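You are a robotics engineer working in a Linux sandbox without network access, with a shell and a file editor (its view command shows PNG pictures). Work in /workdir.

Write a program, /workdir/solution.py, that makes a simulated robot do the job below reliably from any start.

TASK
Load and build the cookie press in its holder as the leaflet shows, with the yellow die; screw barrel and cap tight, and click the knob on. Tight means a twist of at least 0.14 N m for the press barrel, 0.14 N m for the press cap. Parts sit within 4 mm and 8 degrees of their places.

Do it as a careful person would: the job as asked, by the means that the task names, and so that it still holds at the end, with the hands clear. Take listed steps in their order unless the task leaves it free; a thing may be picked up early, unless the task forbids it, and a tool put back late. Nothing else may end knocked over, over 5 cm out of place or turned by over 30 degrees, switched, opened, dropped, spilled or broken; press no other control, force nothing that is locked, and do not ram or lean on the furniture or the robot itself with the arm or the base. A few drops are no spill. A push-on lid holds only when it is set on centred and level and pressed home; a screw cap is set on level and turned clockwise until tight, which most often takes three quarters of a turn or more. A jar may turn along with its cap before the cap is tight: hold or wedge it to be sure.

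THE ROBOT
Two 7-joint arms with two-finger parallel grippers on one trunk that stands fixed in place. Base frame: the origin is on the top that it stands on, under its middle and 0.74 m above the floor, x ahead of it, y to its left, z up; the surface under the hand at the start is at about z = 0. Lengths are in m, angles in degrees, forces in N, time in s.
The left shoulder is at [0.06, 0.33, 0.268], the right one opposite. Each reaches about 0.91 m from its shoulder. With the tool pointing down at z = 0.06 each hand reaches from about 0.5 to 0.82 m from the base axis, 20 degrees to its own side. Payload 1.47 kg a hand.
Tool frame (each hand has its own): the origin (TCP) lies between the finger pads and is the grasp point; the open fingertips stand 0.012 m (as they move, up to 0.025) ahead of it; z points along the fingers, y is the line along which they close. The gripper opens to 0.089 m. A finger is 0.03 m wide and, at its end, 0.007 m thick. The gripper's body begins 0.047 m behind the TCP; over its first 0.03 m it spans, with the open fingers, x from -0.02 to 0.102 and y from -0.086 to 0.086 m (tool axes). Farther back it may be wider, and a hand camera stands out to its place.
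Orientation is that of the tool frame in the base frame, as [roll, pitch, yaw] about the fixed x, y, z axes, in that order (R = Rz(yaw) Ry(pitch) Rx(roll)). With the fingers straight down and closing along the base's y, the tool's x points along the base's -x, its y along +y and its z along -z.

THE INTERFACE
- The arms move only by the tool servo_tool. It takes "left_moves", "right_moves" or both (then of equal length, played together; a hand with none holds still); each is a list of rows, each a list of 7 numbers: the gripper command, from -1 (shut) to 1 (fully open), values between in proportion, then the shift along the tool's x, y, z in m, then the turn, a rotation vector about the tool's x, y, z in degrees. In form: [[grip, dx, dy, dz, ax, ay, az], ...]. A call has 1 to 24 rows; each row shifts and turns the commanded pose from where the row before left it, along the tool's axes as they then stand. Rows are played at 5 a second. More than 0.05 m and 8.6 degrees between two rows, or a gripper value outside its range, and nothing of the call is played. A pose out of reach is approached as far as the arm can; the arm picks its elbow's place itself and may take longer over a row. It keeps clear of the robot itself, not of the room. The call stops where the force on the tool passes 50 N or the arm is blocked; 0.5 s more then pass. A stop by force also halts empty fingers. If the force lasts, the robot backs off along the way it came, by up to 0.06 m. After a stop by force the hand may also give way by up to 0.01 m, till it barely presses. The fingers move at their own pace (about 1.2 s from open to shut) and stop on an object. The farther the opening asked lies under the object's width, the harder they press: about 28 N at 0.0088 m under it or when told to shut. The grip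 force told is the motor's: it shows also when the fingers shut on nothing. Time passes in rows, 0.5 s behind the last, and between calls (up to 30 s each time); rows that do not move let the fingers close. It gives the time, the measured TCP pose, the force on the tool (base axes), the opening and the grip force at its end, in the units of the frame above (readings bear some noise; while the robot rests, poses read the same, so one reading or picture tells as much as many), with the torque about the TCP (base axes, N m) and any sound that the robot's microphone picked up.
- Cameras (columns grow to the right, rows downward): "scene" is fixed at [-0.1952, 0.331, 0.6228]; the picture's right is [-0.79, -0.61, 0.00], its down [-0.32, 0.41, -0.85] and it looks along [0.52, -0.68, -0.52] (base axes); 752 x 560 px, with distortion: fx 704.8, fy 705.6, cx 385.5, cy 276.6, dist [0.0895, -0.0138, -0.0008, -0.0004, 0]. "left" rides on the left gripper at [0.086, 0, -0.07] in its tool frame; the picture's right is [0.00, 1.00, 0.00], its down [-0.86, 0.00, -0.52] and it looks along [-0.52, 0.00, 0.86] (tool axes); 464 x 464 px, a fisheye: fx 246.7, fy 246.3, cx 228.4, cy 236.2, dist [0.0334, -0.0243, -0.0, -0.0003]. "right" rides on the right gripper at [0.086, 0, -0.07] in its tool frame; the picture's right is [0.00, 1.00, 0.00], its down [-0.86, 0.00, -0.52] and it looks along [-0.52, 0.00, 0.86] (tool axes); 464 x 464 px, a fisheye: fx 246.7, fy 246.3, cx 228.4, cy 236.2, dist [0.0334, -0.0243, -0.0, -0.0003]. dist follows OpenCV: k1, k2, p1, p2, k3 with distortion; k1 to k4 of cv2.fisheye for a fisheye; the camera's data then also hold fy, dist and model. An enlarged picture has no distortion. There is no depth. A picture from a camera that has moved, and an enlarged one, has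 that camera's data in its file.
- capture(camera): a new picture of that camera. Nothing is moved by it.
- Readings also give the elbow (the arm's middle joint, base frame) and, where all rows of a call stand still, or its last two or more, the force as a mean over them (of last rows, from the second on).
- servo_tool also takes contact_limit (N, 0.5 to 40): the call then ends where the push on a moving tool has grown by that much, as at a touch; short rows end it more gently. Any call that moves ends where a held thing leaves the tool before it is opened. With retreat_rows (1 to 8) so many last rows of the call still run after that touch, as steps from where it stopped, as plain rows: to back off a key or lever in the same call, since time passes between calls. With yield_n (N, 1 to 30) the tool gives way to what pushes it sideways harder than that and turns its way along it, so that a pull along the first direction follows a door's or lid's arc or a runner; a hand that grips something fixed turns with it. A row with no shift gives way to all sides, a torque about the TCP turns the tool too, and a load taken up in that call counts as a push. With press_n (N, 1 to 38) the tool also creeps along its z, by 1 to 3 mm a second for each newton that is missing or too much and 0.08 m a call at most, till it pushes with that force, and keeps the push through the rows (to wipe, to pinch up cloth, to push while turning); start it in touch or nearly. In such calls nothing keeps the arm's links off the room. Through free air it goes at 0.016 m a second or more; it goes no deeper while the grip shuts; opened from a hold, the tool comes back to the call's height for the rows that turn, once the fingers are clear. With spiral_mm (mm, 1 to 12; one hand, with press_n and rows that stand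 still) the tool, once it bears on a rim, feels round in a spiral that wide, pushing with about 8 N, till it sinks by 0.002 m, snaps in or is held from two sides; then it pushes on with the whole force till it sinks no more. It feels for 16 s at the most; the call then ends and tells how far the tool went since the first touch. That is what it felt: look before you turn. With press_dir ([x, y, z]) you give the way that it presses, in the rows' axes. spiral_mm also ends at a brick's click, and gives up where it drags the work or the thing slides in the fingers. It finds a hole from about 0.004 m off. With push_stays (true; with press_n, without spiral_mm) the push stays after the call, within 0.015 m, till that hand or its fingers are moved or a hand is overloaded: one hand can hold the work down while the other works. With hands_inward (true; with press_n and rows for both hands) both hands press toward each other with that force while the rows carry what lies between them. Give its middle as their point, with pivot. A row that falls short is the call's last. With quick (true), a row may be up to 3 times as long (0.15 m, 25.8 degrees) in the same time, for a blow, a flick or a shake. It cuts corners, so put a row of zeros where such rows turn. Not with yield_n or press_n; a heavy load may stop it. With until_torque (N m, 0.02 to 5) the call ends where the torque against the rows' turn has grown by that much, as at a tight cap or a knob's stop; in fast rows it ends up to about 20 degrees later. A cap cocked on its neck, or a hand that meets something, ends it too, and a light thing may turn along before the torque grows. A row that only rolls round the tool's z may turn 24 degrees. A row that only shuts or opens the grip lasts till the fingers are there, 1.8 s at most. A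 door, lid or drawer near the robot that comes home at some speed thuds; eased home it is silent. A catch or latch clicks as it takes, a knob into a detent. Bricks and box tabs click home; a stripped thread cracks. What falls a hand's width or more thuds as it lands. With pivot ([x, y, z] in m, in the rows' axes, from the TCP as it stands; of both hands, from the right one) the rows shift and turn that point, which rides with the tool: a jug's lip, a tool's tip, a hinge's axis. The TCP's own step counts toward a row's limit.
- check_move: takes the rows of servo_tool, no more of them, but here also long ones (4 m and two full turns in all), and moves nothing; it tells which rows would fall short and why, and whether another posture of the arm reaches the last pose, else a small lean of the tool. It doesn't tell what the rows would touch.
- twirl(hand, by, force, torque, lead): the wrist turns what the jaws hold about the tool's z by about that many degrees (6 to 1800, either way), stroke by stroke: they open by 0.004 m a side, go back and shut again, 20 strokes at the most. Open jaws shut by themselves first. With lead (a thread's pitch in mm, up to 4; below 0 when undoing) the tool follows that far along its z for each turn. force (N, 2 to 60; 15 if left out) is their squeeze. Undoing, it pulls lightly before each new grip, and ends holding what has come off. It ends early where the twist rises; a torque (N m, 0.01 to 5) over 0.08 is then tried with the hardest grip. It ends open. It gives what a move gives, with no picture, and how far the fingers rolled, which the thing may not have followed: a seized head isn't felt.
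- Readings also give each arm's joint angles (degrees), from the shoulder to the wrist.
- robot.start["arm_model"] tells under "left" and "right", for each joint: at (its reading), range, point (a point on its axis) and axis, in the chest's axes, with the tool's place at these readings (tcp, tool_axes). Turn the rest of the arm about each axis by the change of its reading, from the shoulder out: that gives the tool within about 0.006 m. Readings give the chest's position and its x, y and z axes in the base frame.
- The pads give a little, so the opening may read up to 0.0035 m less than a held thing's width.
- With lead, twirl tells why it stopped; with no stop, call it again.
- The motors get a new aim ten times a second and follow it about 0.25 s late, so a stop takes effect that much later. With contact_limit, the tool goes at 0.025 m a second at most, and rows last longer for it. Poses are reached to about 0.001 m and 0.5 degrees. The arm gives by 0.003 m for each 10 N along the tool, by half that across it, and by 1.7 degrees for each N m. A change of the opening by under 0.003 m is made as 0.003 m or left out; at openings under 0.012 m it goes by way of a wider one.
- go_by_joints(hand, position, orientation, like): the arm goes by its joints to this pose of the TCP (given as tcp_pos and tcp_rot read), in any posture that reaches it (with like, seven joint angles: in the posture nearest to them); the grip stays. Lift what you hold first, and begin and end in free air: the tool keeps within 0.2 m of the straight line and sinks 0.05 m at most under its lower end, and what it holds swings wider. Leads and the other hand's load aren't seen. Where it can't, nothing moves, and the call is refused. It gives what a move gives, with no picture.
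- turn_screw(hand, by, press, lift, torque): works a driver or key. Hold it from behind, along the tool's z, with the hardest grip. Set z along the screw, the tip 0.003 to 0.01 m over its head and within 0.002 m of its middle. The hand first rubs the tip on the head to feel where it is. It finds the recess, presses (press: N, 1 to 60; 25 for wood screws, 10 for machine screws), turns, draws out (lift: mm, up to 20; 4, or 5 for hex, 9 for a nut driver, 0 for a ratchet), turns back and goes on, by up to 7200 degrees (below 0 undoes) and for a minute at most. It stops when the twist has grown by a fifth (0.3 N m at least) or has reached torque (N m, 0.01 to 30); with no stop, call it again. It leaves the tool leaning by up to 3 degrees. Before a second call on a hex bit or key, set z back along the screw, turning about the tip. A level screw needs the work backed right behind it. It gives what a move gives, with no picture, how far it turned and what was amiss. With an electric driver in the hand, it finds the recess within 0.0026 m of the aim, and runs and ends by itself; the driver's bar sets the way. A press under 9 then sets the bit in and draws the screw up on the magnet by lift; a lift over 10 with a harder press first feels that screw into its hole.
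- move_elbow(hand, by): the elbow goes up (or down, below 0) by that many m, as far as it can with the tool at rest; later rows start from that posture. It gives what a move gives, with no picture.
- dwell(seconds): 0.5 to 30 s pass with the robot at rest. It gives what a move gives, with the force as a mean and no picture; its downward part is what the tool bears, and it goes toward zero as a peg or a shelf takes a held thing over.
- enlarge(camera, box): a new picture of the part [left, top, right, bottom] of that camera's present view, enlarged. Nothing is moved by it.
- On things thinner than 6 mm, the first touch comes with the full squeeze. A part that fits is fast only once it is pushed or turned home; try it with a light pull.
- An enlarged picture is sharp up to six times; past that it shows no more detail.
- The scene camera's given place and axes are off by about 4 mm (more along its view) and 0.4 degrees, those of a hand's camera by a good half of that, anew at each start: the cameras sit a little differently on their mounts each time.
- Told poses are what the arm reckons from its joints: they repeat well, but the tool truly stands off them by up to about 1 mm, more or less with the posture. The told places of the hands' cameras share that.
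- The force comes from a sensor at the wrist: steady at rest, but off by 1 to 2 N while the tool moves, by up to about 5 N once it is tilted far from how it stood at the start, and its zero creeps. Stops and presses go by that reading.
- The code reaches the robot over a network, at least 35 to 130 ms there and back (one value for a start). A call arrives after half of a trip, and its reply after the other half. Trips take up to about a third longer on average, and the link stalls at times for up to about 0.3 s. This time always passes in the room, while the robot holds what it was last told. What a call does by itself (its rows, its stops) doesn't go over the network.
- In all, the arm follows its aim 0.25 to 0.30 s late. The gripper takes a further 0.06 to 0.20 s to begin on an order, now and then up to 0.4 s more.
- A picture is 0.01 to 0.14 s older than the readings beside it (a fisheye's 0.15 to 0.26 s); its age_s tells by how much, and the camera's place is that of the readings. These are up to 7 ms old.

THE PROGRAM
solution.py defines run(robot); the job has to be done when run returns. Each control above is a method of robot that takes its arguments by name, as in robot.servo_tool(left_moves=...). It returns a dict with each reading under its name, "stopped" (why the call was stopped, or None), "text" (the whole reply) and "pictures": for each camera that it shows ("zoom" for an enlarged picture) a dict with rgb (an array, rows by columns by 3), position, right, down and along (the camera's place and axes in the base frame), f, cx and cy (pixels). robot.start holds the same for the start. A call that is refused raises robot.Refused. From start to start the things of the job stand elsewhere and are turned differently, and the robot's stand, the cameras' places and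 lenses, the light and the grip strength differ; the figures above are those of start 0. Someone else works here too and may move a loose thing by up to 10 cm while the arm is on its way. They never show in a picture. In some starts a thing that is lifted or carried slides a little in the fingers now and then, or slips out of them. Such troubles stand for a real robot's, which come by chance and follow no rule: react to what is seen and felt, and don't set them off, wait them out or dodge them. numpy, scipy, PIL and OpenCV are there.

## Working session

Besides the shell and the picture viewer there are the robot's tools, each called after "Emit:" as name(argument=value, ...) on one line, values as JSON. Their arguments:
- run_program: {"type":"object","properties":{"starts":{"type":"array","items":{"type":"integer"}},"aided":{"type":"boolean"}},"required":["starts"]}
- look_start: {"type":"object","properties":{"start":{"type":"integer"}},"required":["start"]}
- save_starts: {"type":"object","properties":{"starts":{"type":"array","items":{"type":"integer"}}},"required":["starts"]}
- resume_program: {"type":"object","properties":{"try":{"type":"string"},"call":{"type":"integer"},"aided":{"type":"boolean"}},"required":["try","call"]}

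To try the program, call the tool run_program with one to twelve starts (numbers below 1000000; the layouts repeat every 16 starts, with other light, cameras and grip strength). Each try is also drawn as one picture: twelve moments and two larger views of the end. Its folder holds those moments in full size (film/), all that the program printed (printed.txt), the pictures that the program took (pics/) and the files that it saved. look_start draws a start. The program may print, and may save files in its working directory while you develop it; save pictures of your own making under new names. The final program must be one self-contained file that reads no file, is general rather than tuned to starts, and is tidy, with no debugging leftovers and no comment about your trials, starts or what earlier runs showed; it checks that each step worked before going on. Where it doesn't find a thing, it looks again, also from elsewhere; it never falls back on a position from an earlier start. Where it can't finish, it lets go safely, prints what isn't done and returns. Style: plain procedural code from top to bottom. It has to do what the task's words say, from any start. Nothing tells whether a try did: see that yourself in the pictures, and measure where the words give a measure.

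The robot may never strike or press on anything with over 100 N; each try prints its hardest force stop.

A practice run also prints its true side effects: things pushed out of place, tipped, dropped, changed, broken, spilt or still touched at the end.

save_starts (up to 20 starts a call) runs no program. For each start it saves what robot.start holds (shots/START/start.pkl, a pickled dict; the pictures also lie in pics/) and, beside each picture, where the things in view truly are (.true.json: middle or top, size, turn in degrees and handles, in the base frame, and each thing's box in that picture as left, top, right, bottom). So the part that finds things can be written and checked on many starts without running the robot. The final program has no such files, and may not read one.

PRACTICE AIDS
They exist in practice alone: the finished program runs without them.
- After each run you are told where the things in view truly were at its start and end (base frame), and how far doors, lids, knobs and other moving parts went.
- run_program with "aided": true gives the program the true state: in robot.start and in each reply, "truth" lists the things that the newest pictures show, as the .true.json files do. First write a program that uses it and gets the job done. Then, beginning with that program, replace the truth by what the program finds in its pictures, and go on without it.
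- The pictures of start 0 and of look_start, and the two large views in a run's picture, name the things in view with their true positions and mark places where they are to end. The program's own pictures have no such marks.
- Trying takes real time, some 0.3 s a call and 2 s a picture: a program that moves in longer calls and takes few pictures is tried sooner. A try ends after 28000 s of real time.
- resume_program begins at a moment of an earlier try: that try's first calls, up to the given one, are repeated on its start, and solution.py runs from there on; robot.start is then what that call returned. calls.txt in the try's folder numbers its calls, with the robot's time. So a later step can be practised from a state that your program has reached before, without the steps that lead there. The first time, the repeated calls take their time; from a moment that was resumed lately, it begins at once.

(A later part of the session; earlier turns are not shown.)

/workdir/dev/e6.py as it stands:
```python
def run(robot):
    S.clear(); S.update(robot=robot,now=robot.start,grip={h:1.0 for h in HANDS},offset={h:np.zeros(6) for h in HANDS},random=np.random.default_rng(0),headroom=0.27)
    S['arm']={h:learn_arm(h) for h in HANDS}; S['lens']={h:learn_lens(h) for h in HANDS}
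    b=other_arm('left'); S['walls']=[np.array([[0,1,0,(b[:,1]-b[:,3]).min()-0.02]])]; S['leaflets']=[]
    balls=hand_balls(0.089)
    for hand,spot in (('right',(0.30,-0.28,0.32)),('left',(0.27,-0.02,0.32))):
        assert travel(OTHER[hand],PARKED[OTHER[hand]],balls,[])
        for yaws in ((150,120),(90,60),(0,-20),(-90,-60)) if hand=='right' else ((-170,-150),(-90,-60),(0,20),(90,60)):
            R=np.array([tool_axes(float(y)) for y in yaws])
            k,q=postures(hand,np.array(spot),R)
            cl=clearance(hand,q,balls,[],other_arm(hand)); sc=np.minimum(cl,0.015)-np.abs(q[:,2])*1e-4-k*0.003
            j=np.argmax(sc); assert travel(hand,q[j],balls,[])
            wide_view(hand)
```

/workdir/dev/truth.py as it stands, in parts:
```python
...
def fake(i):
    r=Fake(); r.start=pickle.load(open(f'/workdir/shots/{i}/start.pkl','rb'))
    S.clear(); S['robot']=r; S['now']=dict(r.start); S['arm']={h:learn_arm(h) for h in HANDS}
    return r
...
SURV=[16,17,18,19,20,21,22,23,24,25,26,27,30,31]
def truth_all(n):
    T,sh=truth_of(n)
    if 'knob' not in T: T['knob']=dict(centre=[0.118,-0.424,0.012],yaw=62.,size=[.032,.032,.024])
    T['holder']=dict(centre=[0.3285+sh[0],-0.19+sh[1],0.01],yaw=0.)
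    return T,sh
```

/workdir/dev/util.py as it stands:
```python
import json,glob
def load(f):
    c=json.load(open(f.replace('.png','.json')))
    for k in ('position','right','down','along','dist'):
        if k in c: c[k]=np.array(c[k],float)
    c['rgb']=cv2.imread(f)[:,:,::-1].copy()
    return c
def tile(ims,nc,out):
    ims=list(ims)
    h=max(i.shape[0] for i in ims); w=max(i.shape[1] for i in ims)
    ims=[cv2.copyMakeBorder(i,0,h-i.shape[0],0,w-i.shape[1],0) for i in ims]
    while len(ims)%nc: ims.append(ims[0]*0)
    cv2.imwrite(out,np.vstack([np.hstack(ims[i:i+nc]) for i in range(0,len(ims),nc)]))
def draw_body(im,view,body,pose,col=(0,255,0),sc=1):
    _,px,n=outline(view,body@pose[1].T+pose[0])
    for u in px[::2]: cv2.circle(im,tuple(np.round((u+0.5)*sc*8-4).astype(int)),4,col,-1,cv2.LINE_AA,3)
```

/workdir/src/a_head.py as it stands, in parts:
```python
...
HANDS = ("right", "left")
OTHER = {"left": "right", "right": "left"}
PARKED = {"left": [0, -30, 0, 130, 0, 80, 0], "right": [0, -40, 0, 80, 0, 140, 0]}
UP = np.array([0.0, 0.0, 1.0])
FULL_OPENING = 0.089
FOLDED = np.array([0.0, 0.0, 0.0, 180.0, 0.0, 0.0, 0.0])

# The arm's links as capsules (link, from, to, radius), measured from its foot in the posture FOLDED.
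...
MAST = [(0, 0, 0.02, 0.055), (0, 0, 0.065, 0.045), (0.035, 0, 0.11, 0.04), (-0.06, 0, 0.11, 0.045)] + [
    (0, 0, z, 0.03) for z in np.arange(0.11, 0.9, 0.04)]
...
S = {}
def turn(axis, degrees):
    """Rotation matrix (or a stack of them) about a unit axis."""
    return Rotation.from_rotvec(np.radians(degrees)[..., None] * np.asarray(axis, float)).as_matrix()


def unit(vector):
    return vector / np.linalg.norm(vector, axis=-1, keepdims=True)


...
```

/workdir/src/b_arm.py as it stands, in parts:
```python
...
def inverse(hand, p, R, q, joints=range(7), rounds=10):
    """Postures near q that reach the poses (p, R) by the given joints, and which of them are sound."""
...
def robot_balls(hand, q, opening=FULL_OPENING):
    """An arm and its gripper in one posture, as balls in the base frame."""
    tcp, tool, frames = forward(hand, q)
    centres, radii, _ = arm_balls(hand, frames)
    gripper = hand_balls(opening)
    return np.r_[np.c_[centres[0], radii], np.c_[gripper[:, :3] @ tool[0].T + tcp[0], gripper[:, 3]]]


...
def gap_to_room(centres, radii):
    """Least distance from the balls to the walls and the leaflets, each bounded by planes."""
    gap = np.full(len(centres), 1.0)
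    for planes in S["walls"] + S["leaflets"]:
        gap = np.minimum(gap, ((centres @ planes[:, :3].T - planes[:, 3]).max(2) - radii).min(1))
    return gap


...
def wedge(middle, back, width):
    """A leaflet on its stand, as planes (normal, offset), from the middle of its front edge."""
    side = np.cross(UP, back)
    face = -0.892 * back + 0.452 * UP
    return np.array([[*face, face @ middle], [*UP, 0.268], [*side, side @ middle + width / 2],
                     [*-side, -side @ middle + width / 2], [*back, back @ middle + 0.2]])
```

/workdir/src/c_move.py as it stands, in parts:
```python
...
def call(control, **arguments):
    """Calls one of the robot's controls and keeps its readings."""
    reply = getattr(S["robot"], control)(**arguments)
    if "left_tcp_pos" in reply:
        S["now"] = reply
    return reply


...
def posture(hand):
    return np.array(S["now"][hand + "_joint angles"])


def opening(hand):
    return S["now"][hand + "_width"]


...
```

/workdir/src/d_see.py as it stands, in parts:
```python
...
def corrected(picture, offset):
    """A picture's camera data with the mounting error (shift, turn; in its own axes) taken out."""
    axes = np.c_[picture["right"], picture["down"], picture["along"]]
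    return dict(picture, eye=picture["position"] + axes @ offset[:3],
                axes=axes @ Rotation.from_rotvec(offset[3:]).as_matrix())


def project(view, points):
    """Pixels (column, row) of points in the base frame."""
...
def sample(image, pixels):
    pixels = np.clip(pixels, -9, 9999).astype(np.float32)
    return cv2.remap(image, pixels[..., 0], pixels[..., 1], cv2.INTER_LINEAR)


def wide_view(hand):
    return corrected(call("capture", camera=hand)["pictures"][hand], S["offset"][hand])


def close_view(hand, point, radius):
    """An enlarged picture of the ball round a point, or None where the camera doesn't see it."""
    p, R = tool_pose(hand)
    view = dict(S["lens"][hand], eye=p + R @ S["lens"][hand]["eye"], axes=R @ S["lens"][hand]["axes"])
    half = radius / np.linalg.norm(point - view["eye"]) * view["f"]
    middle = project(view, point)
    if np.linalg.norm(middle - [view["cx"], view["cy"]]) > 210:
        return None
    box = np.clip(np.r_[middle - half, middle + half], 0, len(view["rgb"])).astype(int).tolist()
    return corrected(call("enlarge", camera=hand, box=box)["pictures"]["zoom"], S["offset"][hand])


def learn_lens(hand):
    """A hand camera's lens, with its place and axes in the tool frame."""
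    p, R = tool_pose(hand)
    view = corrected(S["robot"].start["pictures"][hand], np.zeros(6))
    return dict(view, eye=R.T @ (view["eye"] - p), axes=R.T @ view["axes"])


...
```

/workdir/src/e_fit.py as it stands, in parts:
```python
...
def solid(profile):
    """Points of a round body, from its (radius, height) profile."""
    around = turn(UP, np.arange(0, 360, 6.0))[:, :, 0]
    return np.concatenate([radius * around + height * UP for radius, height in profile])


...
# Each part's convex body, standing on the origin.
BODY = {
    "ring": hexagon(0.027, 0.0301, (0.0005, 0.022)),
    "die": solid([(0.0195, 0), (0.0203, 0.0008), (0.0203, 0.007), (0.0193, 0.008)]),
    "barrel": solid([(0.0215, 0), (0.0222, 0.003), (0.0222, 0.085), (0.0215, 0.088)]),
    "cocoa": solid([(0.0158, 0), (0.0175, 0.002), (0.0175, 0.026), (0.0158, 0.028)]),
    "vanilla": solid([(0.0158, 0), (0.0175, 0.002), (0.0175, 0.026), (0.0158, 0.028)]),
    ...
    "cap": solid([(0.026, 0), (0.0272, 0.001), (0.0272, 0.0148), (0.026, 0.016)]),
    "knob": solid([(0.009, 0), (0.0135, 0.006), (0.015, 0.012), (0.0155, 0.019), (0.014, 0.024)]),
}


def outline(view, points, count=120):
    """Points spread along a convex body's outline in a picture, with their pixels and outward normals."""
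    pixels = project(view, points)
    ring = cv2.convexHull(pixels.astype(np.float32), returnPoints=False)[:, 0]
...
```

View /workdir/v/a.png

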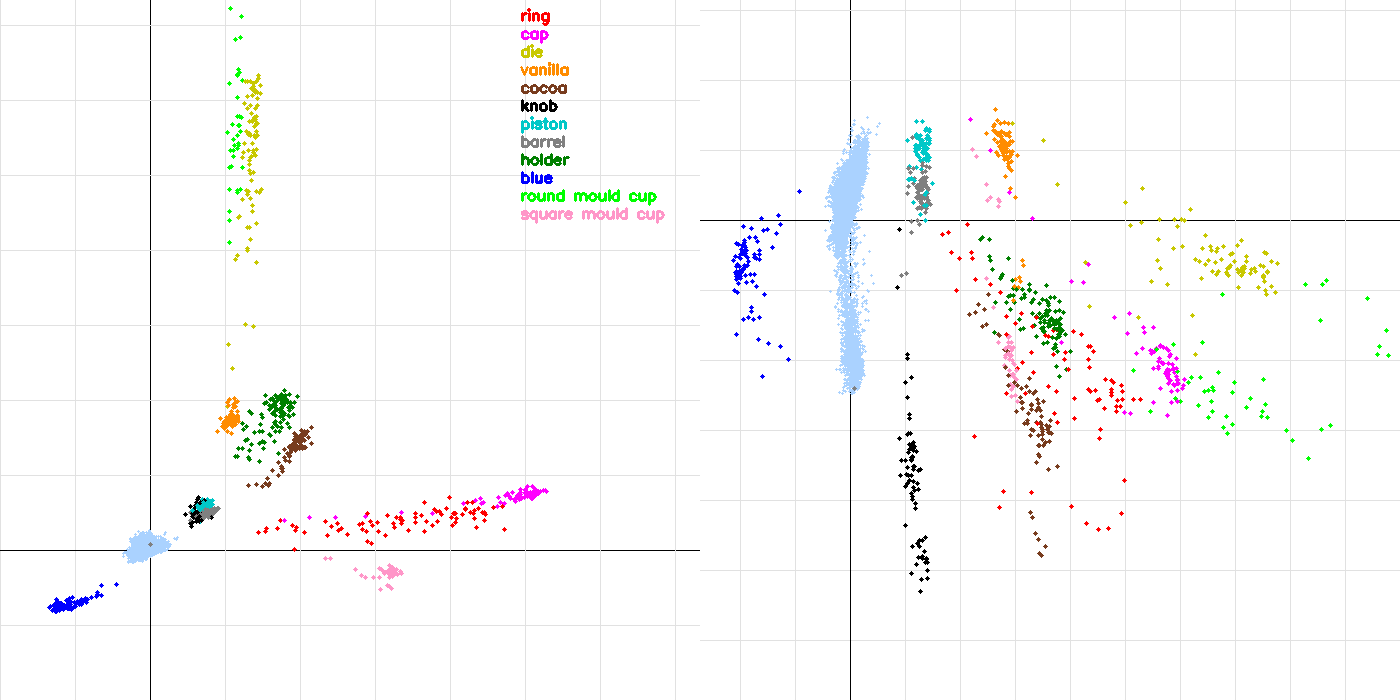

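```bash
cd /workdir; cat > src/f_find.py <<'EOF'


# ---------------------------------------------------------------- finding things by colour and shape

COLOUR = {"holder": "brown", "ring": "red", "die": "yellow", "barrel": "light", "cocoa": "brown",
          "vanilla": "cream", "piston": "light", "cap": "red", "knob": "dark"}
CELL = 0.002
# The table as a map: a row for each x, a column for each y.
GRID = np.stack(np.meshgrid(np.arange(-0.08, 0.7, CELL), np.arange(-0.75, 0.5, CELL), [0.005], indexing="ij"), -1)[:, :, 0]


def log_colour(view):
    return np.log(cv2.GaussianBlur(view["rgb"].astype(np.float32), (0, 0), 0.7) + 8)


def table_colour(views):
    """The commonest colour on the table in front of the robot, as one camera shows it."""
    ahead = GRID[100:240:4, 170:420:4]
    levels = [sample(log_colour(view), project(view, ahead))[sample(view["clear"], project(view, ahead)) > 0.5]
              for view in views]
    return np.median(np.concatenate(levels), axis=0)


def mark_colours(view):
    """Adds a mask for each colour; hues are taken against the blue table, which evens out casts."""
    levels = log_colour(view) - S["table"][view["hand"]]
    redder, yellower = levels[..., 0] - levels[..., 1], levels[..., 1] - levels[..., 2]
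    bright = levels.mean(2)
    vivid = np.hypot(redder - 0.18, yellower - 0.14)
    hue = np.degrees(np.arctan2(yellower - 0.14, redder - 0.18))
    table = (np.hypot(redder, yellower) < 0.12) & (bright > -0.8)
    grey = (vivid < 0.115) & ~table
    masks = {"table": table, "light": grey & (bright > -0.45),
             "dark": (grey & (bright < -0.25)) | ((vivid < 0.25) & (bright < -0.8)),
             "red": (vivid > 0.14) & (hue > -11) & (hue < 17), "brown": (vivid > 0.13) & (hue > 19) & (hue < 66),
             "cream": (vivid > 0.13) & (vivid < 0.55) & (hue > 60) & (hue < 100),
             "yellow": (vivid > 0.45) & (hue > 66) & (hue < 100)}
    view.update({colour: mask.astype(np.float32) for colour, mask in masks.items()})
    return view


def votes(views, colour):
    """For each cell of the map, the share of the views of it that show a colour; NaN where none sees it."""
    hits, looks = 0.0, 0.0
    for view in views:
        if "cells" not in view:
            view["cells"] = project(view, GRID).astype(np.float32)
        clear = sample(view["clear"], view["cells"])
        hits, looks = hits + clear * sample(view[colour], view["cells"]), looks + clear
    return np.where(looks > 0.5, hits / np.maximum(looks, 0.5), np.nan)


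def find_room(views):
    """Finds the wall on the right and the leaflets, by where the blue table ends."""
    table = votes(views, "table")
    blue = ndimage.binary_opening(table > 0.5, iterations=4)
    first = [np.argmax(row) for row in blue[115:265] if row.any()]
    S["walls"] = [np.array([[0, 1, 0, GRID[0, int(np.median(first)), 1]]])]
    edge = np.nan_to_num(ndimage.shift(table, (3, 0), order=0) - ndimage.shift(table, (-3, 0), order=0))
    edge = ndimage.uniform_filter1d(edge, 4, axis=0) - 0.3 * np.isfinite(table)
    rows, columns = np.meshgrid(np.arange(200, 350), np.arange(edge.shape[1]), indexing="ij")
    slanted = {yaw: rows - np.tan(np.radians(yaw)) * (columns - 300) for yaw in np.arange(-12.0, 13)}
    S["leaflets"] = []
    for _ in range(2):
        scores = np.array([ndimage.uniform_filter1d(ndimage.map_coordinates(edge, [slant, columns], order=1),
                                                    int(LEAFLET_WIDTH / CELL), axis=1, mode="constant")
                           for slant in slanted.values()])
        k, i, j = np.unravel_index(np.argmax(scores), scores.shape)
        yaw = list(slanted)[k]
        middle = np.array([GRID[0, 0, 0] + slanted[yaw][i, j] * CELL, GRID[0, j, 1], 0])
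        if scores[k, i, j] > 0.1:
            S["leaflets"].append(wedge(middle, turn(UP, yaw)[:, 0], LEAFLET_WIDTH + 0.01))
            S["walls"].append(np.array([[-1, 0, 0, -middle[0] - 0.19]]))
            edge[:, np.abs(GRID[0, :, 1] - middle[1]) < LEAFLET_WIDTH / 2 + 0.02] = -1
    cells = GRID.reshape(-1, 1, 3)
    free = gap_to_room(cells, np.zeros(1)) > 0.008
    for foot, radius in [(S["arm"][hand]["foot"], 0.068) for hand in HANDS] + [(np.zeros(3), 0.058)]:
        free &= np.linalg.norm(cells[:, 0] - foot, axis=1) > radius
    S["worktop"] = free.reshape(table.shape) & (GRID[..., 0] > -0.04)


def resting_attitudes(name):
    """The ways a thing can lie on the table, as its axes; the upright ones come first."""
    turns = {"holder": np.arange(-90.0, 90, 6), "ring": np.arange(0.0, 60, 12)}.get(name, np.zeros(1))
    attitudes = list(turn(UP, turns))
    if name in ("ring", "cap", "knob"):
        attitudes += list(turn(UP, turns) @ turn([1, 0, 0], 180.0))
    if name != "holder":
        around = np.arange(0.0, 360 if name in ("ring", "cap", "knob", "piston") else 180, 15)
        attitudes += list(turn(UP, around) @ turn([1, 0, 0], LYING_TILT.get(name, 90.0)))
    return attitudes


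def pieces(name):
    return [BODY[name], ROD] if name == "piston" else [BODY[name]]


def on_table(name, middle, R):
    """The pose of a thing with these axes that lies on the table with its middle over a place."""
    points = np.concatenate(pieces(name)) @ R.T
    return np.r_[middle[:2] - (points.min(0) + points.max(0))[:2] / 2, -points[:, 2].min()], R


def middle_of(name, pose):
    points = np.concatenate(pieces(name))
    return pose[0] + pose[1] @ (points.min(0) + points.max(0)) / 2


def overlap(view, name, pose):
    """How well a thing's silhouette covers its colour in a view, and the shift that would centre it."""
    p, R = pose
    hulls = [project(view, points @ R.T + p) for points in pieces(name)]
    low, high = np.concatenate(hulls).min(0), np.concatenate(hulls).max(0)
    pad = int(0.2 * (high - low).min()) + 2
    corner = np.floor(low).astype(int) - pad
    size = np.ceil(high).astype(int) + pad - corner
    if np.any(size > 700) or np.any(high < 0) or np.any(low > len(view["rgb"])):
        return None

    def filled(pixels):
        polygon = cv2.convexHull(np.round((pixels - corner) * 8).astype(np.int32))
        return cv2.fillConvexPoly(np.zeros(size[::-1], np.uint8), polygon, 255, cv2.LINE_AA, 3) / 255.0

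    def cut(image):
        return cv2.warpAffine(image, np.c_[np.eye(2), -corner], tuple(size.tolist()), flags=cv2.INTER_NEAREST)

    shape = np.max([filled(hull) for hull in hulls], axis=0)
    clear = cut(view["clear"])
    if np.sum(shape * clear) < 0.7 * shape.sum():
        return None
    colour = cut(view[COLOUR[name]]) * clear * cv2.dilate(shape, np.ones((2 * pad - 1, 2 * pad - 1)))
    if name in BORE:
        shape = shape - np.min([filled(project(view, solid([rim]) @ R.T + p)) for rim in BORE[name]], axis=0)
    shape = np.maximum(shape, 0) * clear
    if colour.sum() < 0.1 * shape.sum():
        return 0.0, np.zeros(2)
    miss = np.subtract(ndimage.center_of_mass(colour), ndimage.center_of_mass(shape))[::-1]
    middle = middle_of(name, pose)
    slope = (project(view, middle + 0.001 * np.eye(3)[:2]) - project(view, middle)).T / 0.001
    return np.minimum(shape, colour).sum() / np.maximum(shape, colour).sum(), np.linalg.solve(slope, miss)


def match(views, name, pose):
    """Slides a thing over the table onto its colour; returns the overlap and the pose."""
    score = 0.0
    for _ in range(3):
        found = [result for result in (overlap(view, name, pose) for view in views) if result]
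        weights = np.array([result[0] for result in found]) ** 2
        if weights.sum() < 0.01:
            return 0.0, pose
        score = np.mean([result[0] for result in found])
        pose = pose[0] + np.r_[weights @ [result[1] for result in found] / weights.sum(), 0], pose[1]
    return score, pose


def find(name, views, area):
    """The pose in which a thing best explains a patch of its colour on the map, with the overlap."""
    patches = ndimage.binary_fill_holes(ndimage.binary_closing(votes(views, COLOUR[name]) > 0.4, iterations=1)) & area
    labels, count = ndimage.label(ndimage.binary_opening(patches, iterations=1))
    size = np.ptp(BODY[name], axis=0)
    best = 0.0, None
    for label in range(1, count + 1):
        cells = GRID[labels == label]
        if not 0.25 * size[0] * size.min() < len(cells) * CELL ** 2 < 5 * size[0] * size.max():
            continue
        middle = cells.mean(0)
        steep = sorted((view for view in views if sample(view["clear"], project(view, middle[None, None]))[0, 0] > 0.5),
                       key=lambda view: np.linalg.norm(view["eye"] - middle))
        tries = [match(steep[:2], name, on_table(name, middle, R)) for R in resting_attitudes(name)]
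        for _, pose in sorted(tries, key=lambda t: -t[0] - 0.03 * t[1][1][2, 2])[:2]:
            score, pose = match(steep[:5], name, pose)
            score += 0.03 * pose[1][2, 2]
            if score > best[0]:
                best = score, pose
    return best
EOF
python3 - <<'EOF'
s=open('/workdir/src/e_fit.py').read()
s=s.replace('''BODY = {
''','''BODY = {
    "holder": np.array([[x, y, z] for x in (-0.041, 0.041) for y in (-0.051, 0.051) for z in (0, 0.012)]),
''')
s=s.replace('''(0.0155, 0.019), (0.014, 0.024)]),
}
''','''(0.0155, 0.019), (0.014, 0.024)]),
}
ROD = solid([(0.005, 0.0095), (0.005, 0.068), (0.0033, 0.07)])
# The rims (radius, height) of the holes that can be seen through.
BORE = {"ring": [(0.0165, 0.003), (0.0225, 0.022)], "die": [(0.009, 0.008)], "cap": [(0.0055, 0.016)]}
LYING_TILT = {"piston": 102.7, "knob": 85.0}
''')
open('/workdir/src/e_fit.py','w').write(s)
s=open('/workdir/src/a_head.py').read()
s=s.replace('''FULL_OPENING = 0.089
''','''FULL_OPENING = 0.089
LEAFLET_WIDTH = 0.42
''')
s=s.replace("np.radians(degrees)[..., None]","np.radians(np.asarray(degrees, float))[..., None]")
open('/workdir/src/a_head.py','w').write(s)
s=open('/workdir/src/d_see.py').read()
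a=s.index('def wide_view'); b=s.index('def close_view')
s=s[:a]+'''def unhidden(view, balls):
    """1 where a picture's line of sight passes all the balls, 0 where it doesn't or is black."""
    ticks = np.arange(1.5, len(view["rgb"]), 4)
    x, y = np.meshgrid((ticks - view["cx"]) / view["f"], (ticks - view["cy"]) / view["f"])
    radius = np.hypot(x, y)
    depth = radius / np.tan(radius) if view.get("model") == "fisheye" else np.ones_like(x)
    rays = unit(np.stack([x, y, depth], -1)) @ view["axes"].T
    away = balls[:, :3] - view["eye"]
    distance = np.linalg.norm(away, axis=1)
    outside = distance > balls[:, 3] + 0.005
    hit = rays @ away[outside].T > np.sqrt(distance[outside] ** 2 - balls[outside, 3] ** 2)
    clear = ~ndimage.binary_dilation(hit.any(2) | (radius > 1.04))
    return cv2.resize(clear.astype(np.float32), view["rgb"].shape[1::-1], interpolation=cv2.INTER_NEAREST)


def hand_view(hand, picture):
    """A hand camera's picture with its true place, and a mask of what the robot and the press leave clear."""
    view = corrected(picture, S["offset"][hand])
    balls = [robot_balls(h, posture(h), opening(h)) + [0, 0, 0, 0.004] for h in HANDS] + [np.array(MAST)]
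    return dict(view, hand=hand, clear=unhidden(view, np.concatenate(balls)))


def wide_view(hand):
    return hand_view(hand, call("capture", camera=hand)["pictures"][hand])


'''+s[b:]
s=s.replace('''    return corrected(call("enlarge", camera=hand, box=box)["pictures"]["zoom"], S["offset"][hand])''','''    return hand_view(hand, call("enlarge", camera=hand, box=box)["pictures"]["zoom"])''')
open('/workdir/src/d_see.py','w').write(s)
EOF
cat >> dev/truth.py <<'EOF'
def survey_fake(n):
    fake(n%16); S['offset']={h:np.zeros(6) for h in HANDS}; out=[]
    d=glob.glob(f'/workdir/runs/01[56]_start{n}')[0]
    fs=[f for f in sorted(glob.glob(d+'/pics/*.png')) if ('_left' in f or '_right' in f) and '/000_' not in f][:8]
    Q=[[-30,-54,25,139,20,92,j] for j in (-164,-104,-14,76)]+[[59,-14,0,116,0,78,j] for j in (-111,-31,59,149)]
    S['lens']={h:learn_lens(h) for h in HANDS}
    for f,q in zip(fs,Q):
        h='left' if '_left' in f else 'right'; pic=load(f); v=corrected(pic,np.zeros(6))
        R=v['axes']@S['lens'][h]['axes'].T; p=v['eye']-R@S['lens'][h]['eye']
        q,_=inverse(h,p,R[None],[q]); S['now'][h+'_joint angles']=q[0]; S['now'][OTHER[h]+'_joint angles']=PARKED[OTHER[h]]
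        out.append(hand_view(h,pic))
    S['table']={h:table_colour([v for v in out if v['hand']==h]) for h in HANDS}
    return [mark_colours(v) for v in out]
def label_image(v):
    im=np.full(v['rgb'].shape,(90,0,90),np.uint8)
    for c,col in dict(table=(200,160,120),light=(255,255,255),dark=(0,0,0),red=(0,0,255),brown=(20,70,130),cream=(160,230,255),yellow=(0,220,220)).items(): im[v[c]>0]=col
    im[v['clear']==0]=im[v['clear']==0]//2+np.array([0,100,0],np.uint8)
    return im
EOF
cat > dev/t.py <<'EOF'
exec(open('/workdir/dev/truth.py').read())
for n in SURV:
    t0=time.time(); views=survey_fake(n); T,sh=truth_all(n); t1=time.time(); find_room(views); t2=time.time()
    L=S['leaflets']; s='%d wall %+.0f '%(n,(S['walls'][0][0,3]+0.54-sh[1])*1000)
    for l in L:
        back=l[4,:3]; side=l[2,:3]; m=back*(l[4,3]-0.2)+side*(l[2,3]-0.215); c=m+0.0965*back
        s+='L(%.0f,%.0f,%.0f) '%(c[0]*1000,c[1]*1000,np.degrees(np.arctan2(back[1],back[0])))
    s+='T%s'%(T['leaflet']['centre'][:2],)
    for name in BODY:
        sc,pose=find(name,views,S['worktop'])
        if pose is None: s+=' %s NONE'%name; continue
        e=np.linalg.norm(middle_of(name,pose)[:2]-T[name]['centre'][:2])*1000
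        s+=' %s %.2f/%.0f%s'%(name[:3],sc,e,'' if pose[1][2,2]>.9 else 'L' if pose[1][2,2]>-.9 else 'I')
    print(s,'| %.1f %.1f %.1f'%(t1-t0,t2-t1,time.time()-t2))
    if n==24: tile([label_image(v) for v in views],4,'v/a.png')
EOF
cat src/[a-f]_*.py dev/t.py > /tmp/t.py; time python3 /tmp/t.py
```

```text
16 wall +8 L(622,334,0) L(623,-186,1) T[0.625, -0.188] hol 0.95/1 rin 0.73/2 die 0.72/0 bar 0.85/2L coc 0.70/0 van 0.87/1 pis 0.77/3 cap 0.86/1 kno 0.66/8 | 0.2 0.3 1.8
17 wall +12 L(622,330,0) L(617,-188,1) T[0.622, -0.19] hol 0.95/1 rin 0.81/1 die 0.68/2 bar 0.66/21L coc 0.75/5L van 0.87/2 pis 0.53/354 cap 0.85/2 kno 0.80/2 | 0.2 0.2 1.8
18 wall +14 L(616,238,0) L(611,-296,1) T[0.614, -0.295] hol 0.89/2 rin 0.66/3 die 0.61/461 bar 0.80/1L coc 0.70/1 van 0.75/3 pis 0.71/1 cap 0.68/260 kno 0.69/2I | 0.2 0.2 1.9
19 wall +10 L(618,238,0) L(616,-288,0) T[0.622, -0.29] hol 0.95/1 rin 0.70/1 die 0.67/2 bar 0.75/5L coc 0.70/2L van 0.84/2 pis 0.73/4 cap 0.86/2 kno 0.71/8 | 0.2 0.2 2.0
20 wall +8 L(596,-214,5) L(622,332,0) T[0.602, -0.214] hol 0.95/2 rin 0.78/2 die 0.69/2 bar 0.87/2L coc 0.75/4L van 0.86/2 pis 0.77/4 cap 0.82/1 kno 0.79/2L | 0.2 0.2 1.6
21 wall +6 L(599,-194,1) L(620,326,0) T[0.603, -0.192] hol 0.92/3 rin 0.71/4 die 0.63/514 bar 0.81/2L coc 0.72/2 van 0.80/3 pis 0.67/2 cap 0.80/1 kno 0.69/3 | 0.2 0.2 1.8
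22 wall +6 L(570,-140,0) L(572,380,0) T[0.572, -0.14] hol 0.97/1 rin 0.79/2 die 0.72/1 bar 0.80/4L coc 0.69/1L van 0.87/1 pis 0.78/2 cap 0.85/2 kno 0.85/2 | 0.2 0.2 1.9
23 wall +4 L(624,338,0) L(619,-164,1) T[0.621, -0.163] hol 0.94/1 rin 0.63/5 die 0.57/460 bar 0.83/2L coc 0.74/1L van 0.86/2 pis 0.74/2 cap 0.83/2 kno 0.78/4 | 0.2 0.3 1.8
24 wall +6 L(524,-184,0) L(520,332,1) T[0.524, -0.185] hol 0.89/2 rin 0.62/4 die 0.64/342 bar 0.83/1L coc 0.67/3 van 0.81/1 pis 0.71/1 cap 0.79/2 kno 0.62/2 | 0.2 0.3 1.8
25 wall +8 L(620,217,-3) L(599,-221,-3) T[0.603, -0.125] hol 0.95/1 rin 0.72/3 die 0.68/2 bar 0.57/520L coc 0.73/2 van 0.86/1 pis 0.74/3 cap 0.86/1 kno 0.76/3 | 0.2 0.3 1.7
26 wall +4 L(526,-164,0) L(520,387,2) T[0.525, -0.162] hol 0.93/2 rin 0.71/3 die 0.63/451 bar 0.82/3L coc 0.53/3L van 0.82/2 pis 0.81/1 cap 0.81/3 kno 0.74/4 | 0.2 0.2 1.6
27 wall +6 L(576,-160,0) L(570,334,0) T[0.576, -0.161] hol 0.92/2 rin 0.74/3 die 0.70/1 bar 0.82/2L coc 0.71/2 van 0.78/0 pis 0.69/2 cap 0.81/4 kno 0.75/4 | 0.2 0.2 1.7
30 wall +4 L(572,-140,0) L(572,382,0) T[0.572, -0.14] hol 0.97/2 rin 0.75/3 die 0.73/1 bar 0.87/2L coc 0.75/2 van 0.86/3 pis 0.77/3 cap 0.85/3 kno 0.68/3L | 0.2 0.3 1.6
31 wall +6 L(582,-270,-1) L(620,334,0) T[0.583, -0.268] hol 0.95/2 rin 0.72/3 die 0.69/2 bar 0.86/4L coc 0.73/2 van 0.86/2 pis 0.68/4 cap 0.85/1 kno 0.64/6 | 0.2 0.3 1.5
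real	0m30.724s
user	0m31.467s
sys	0m0.725s
```

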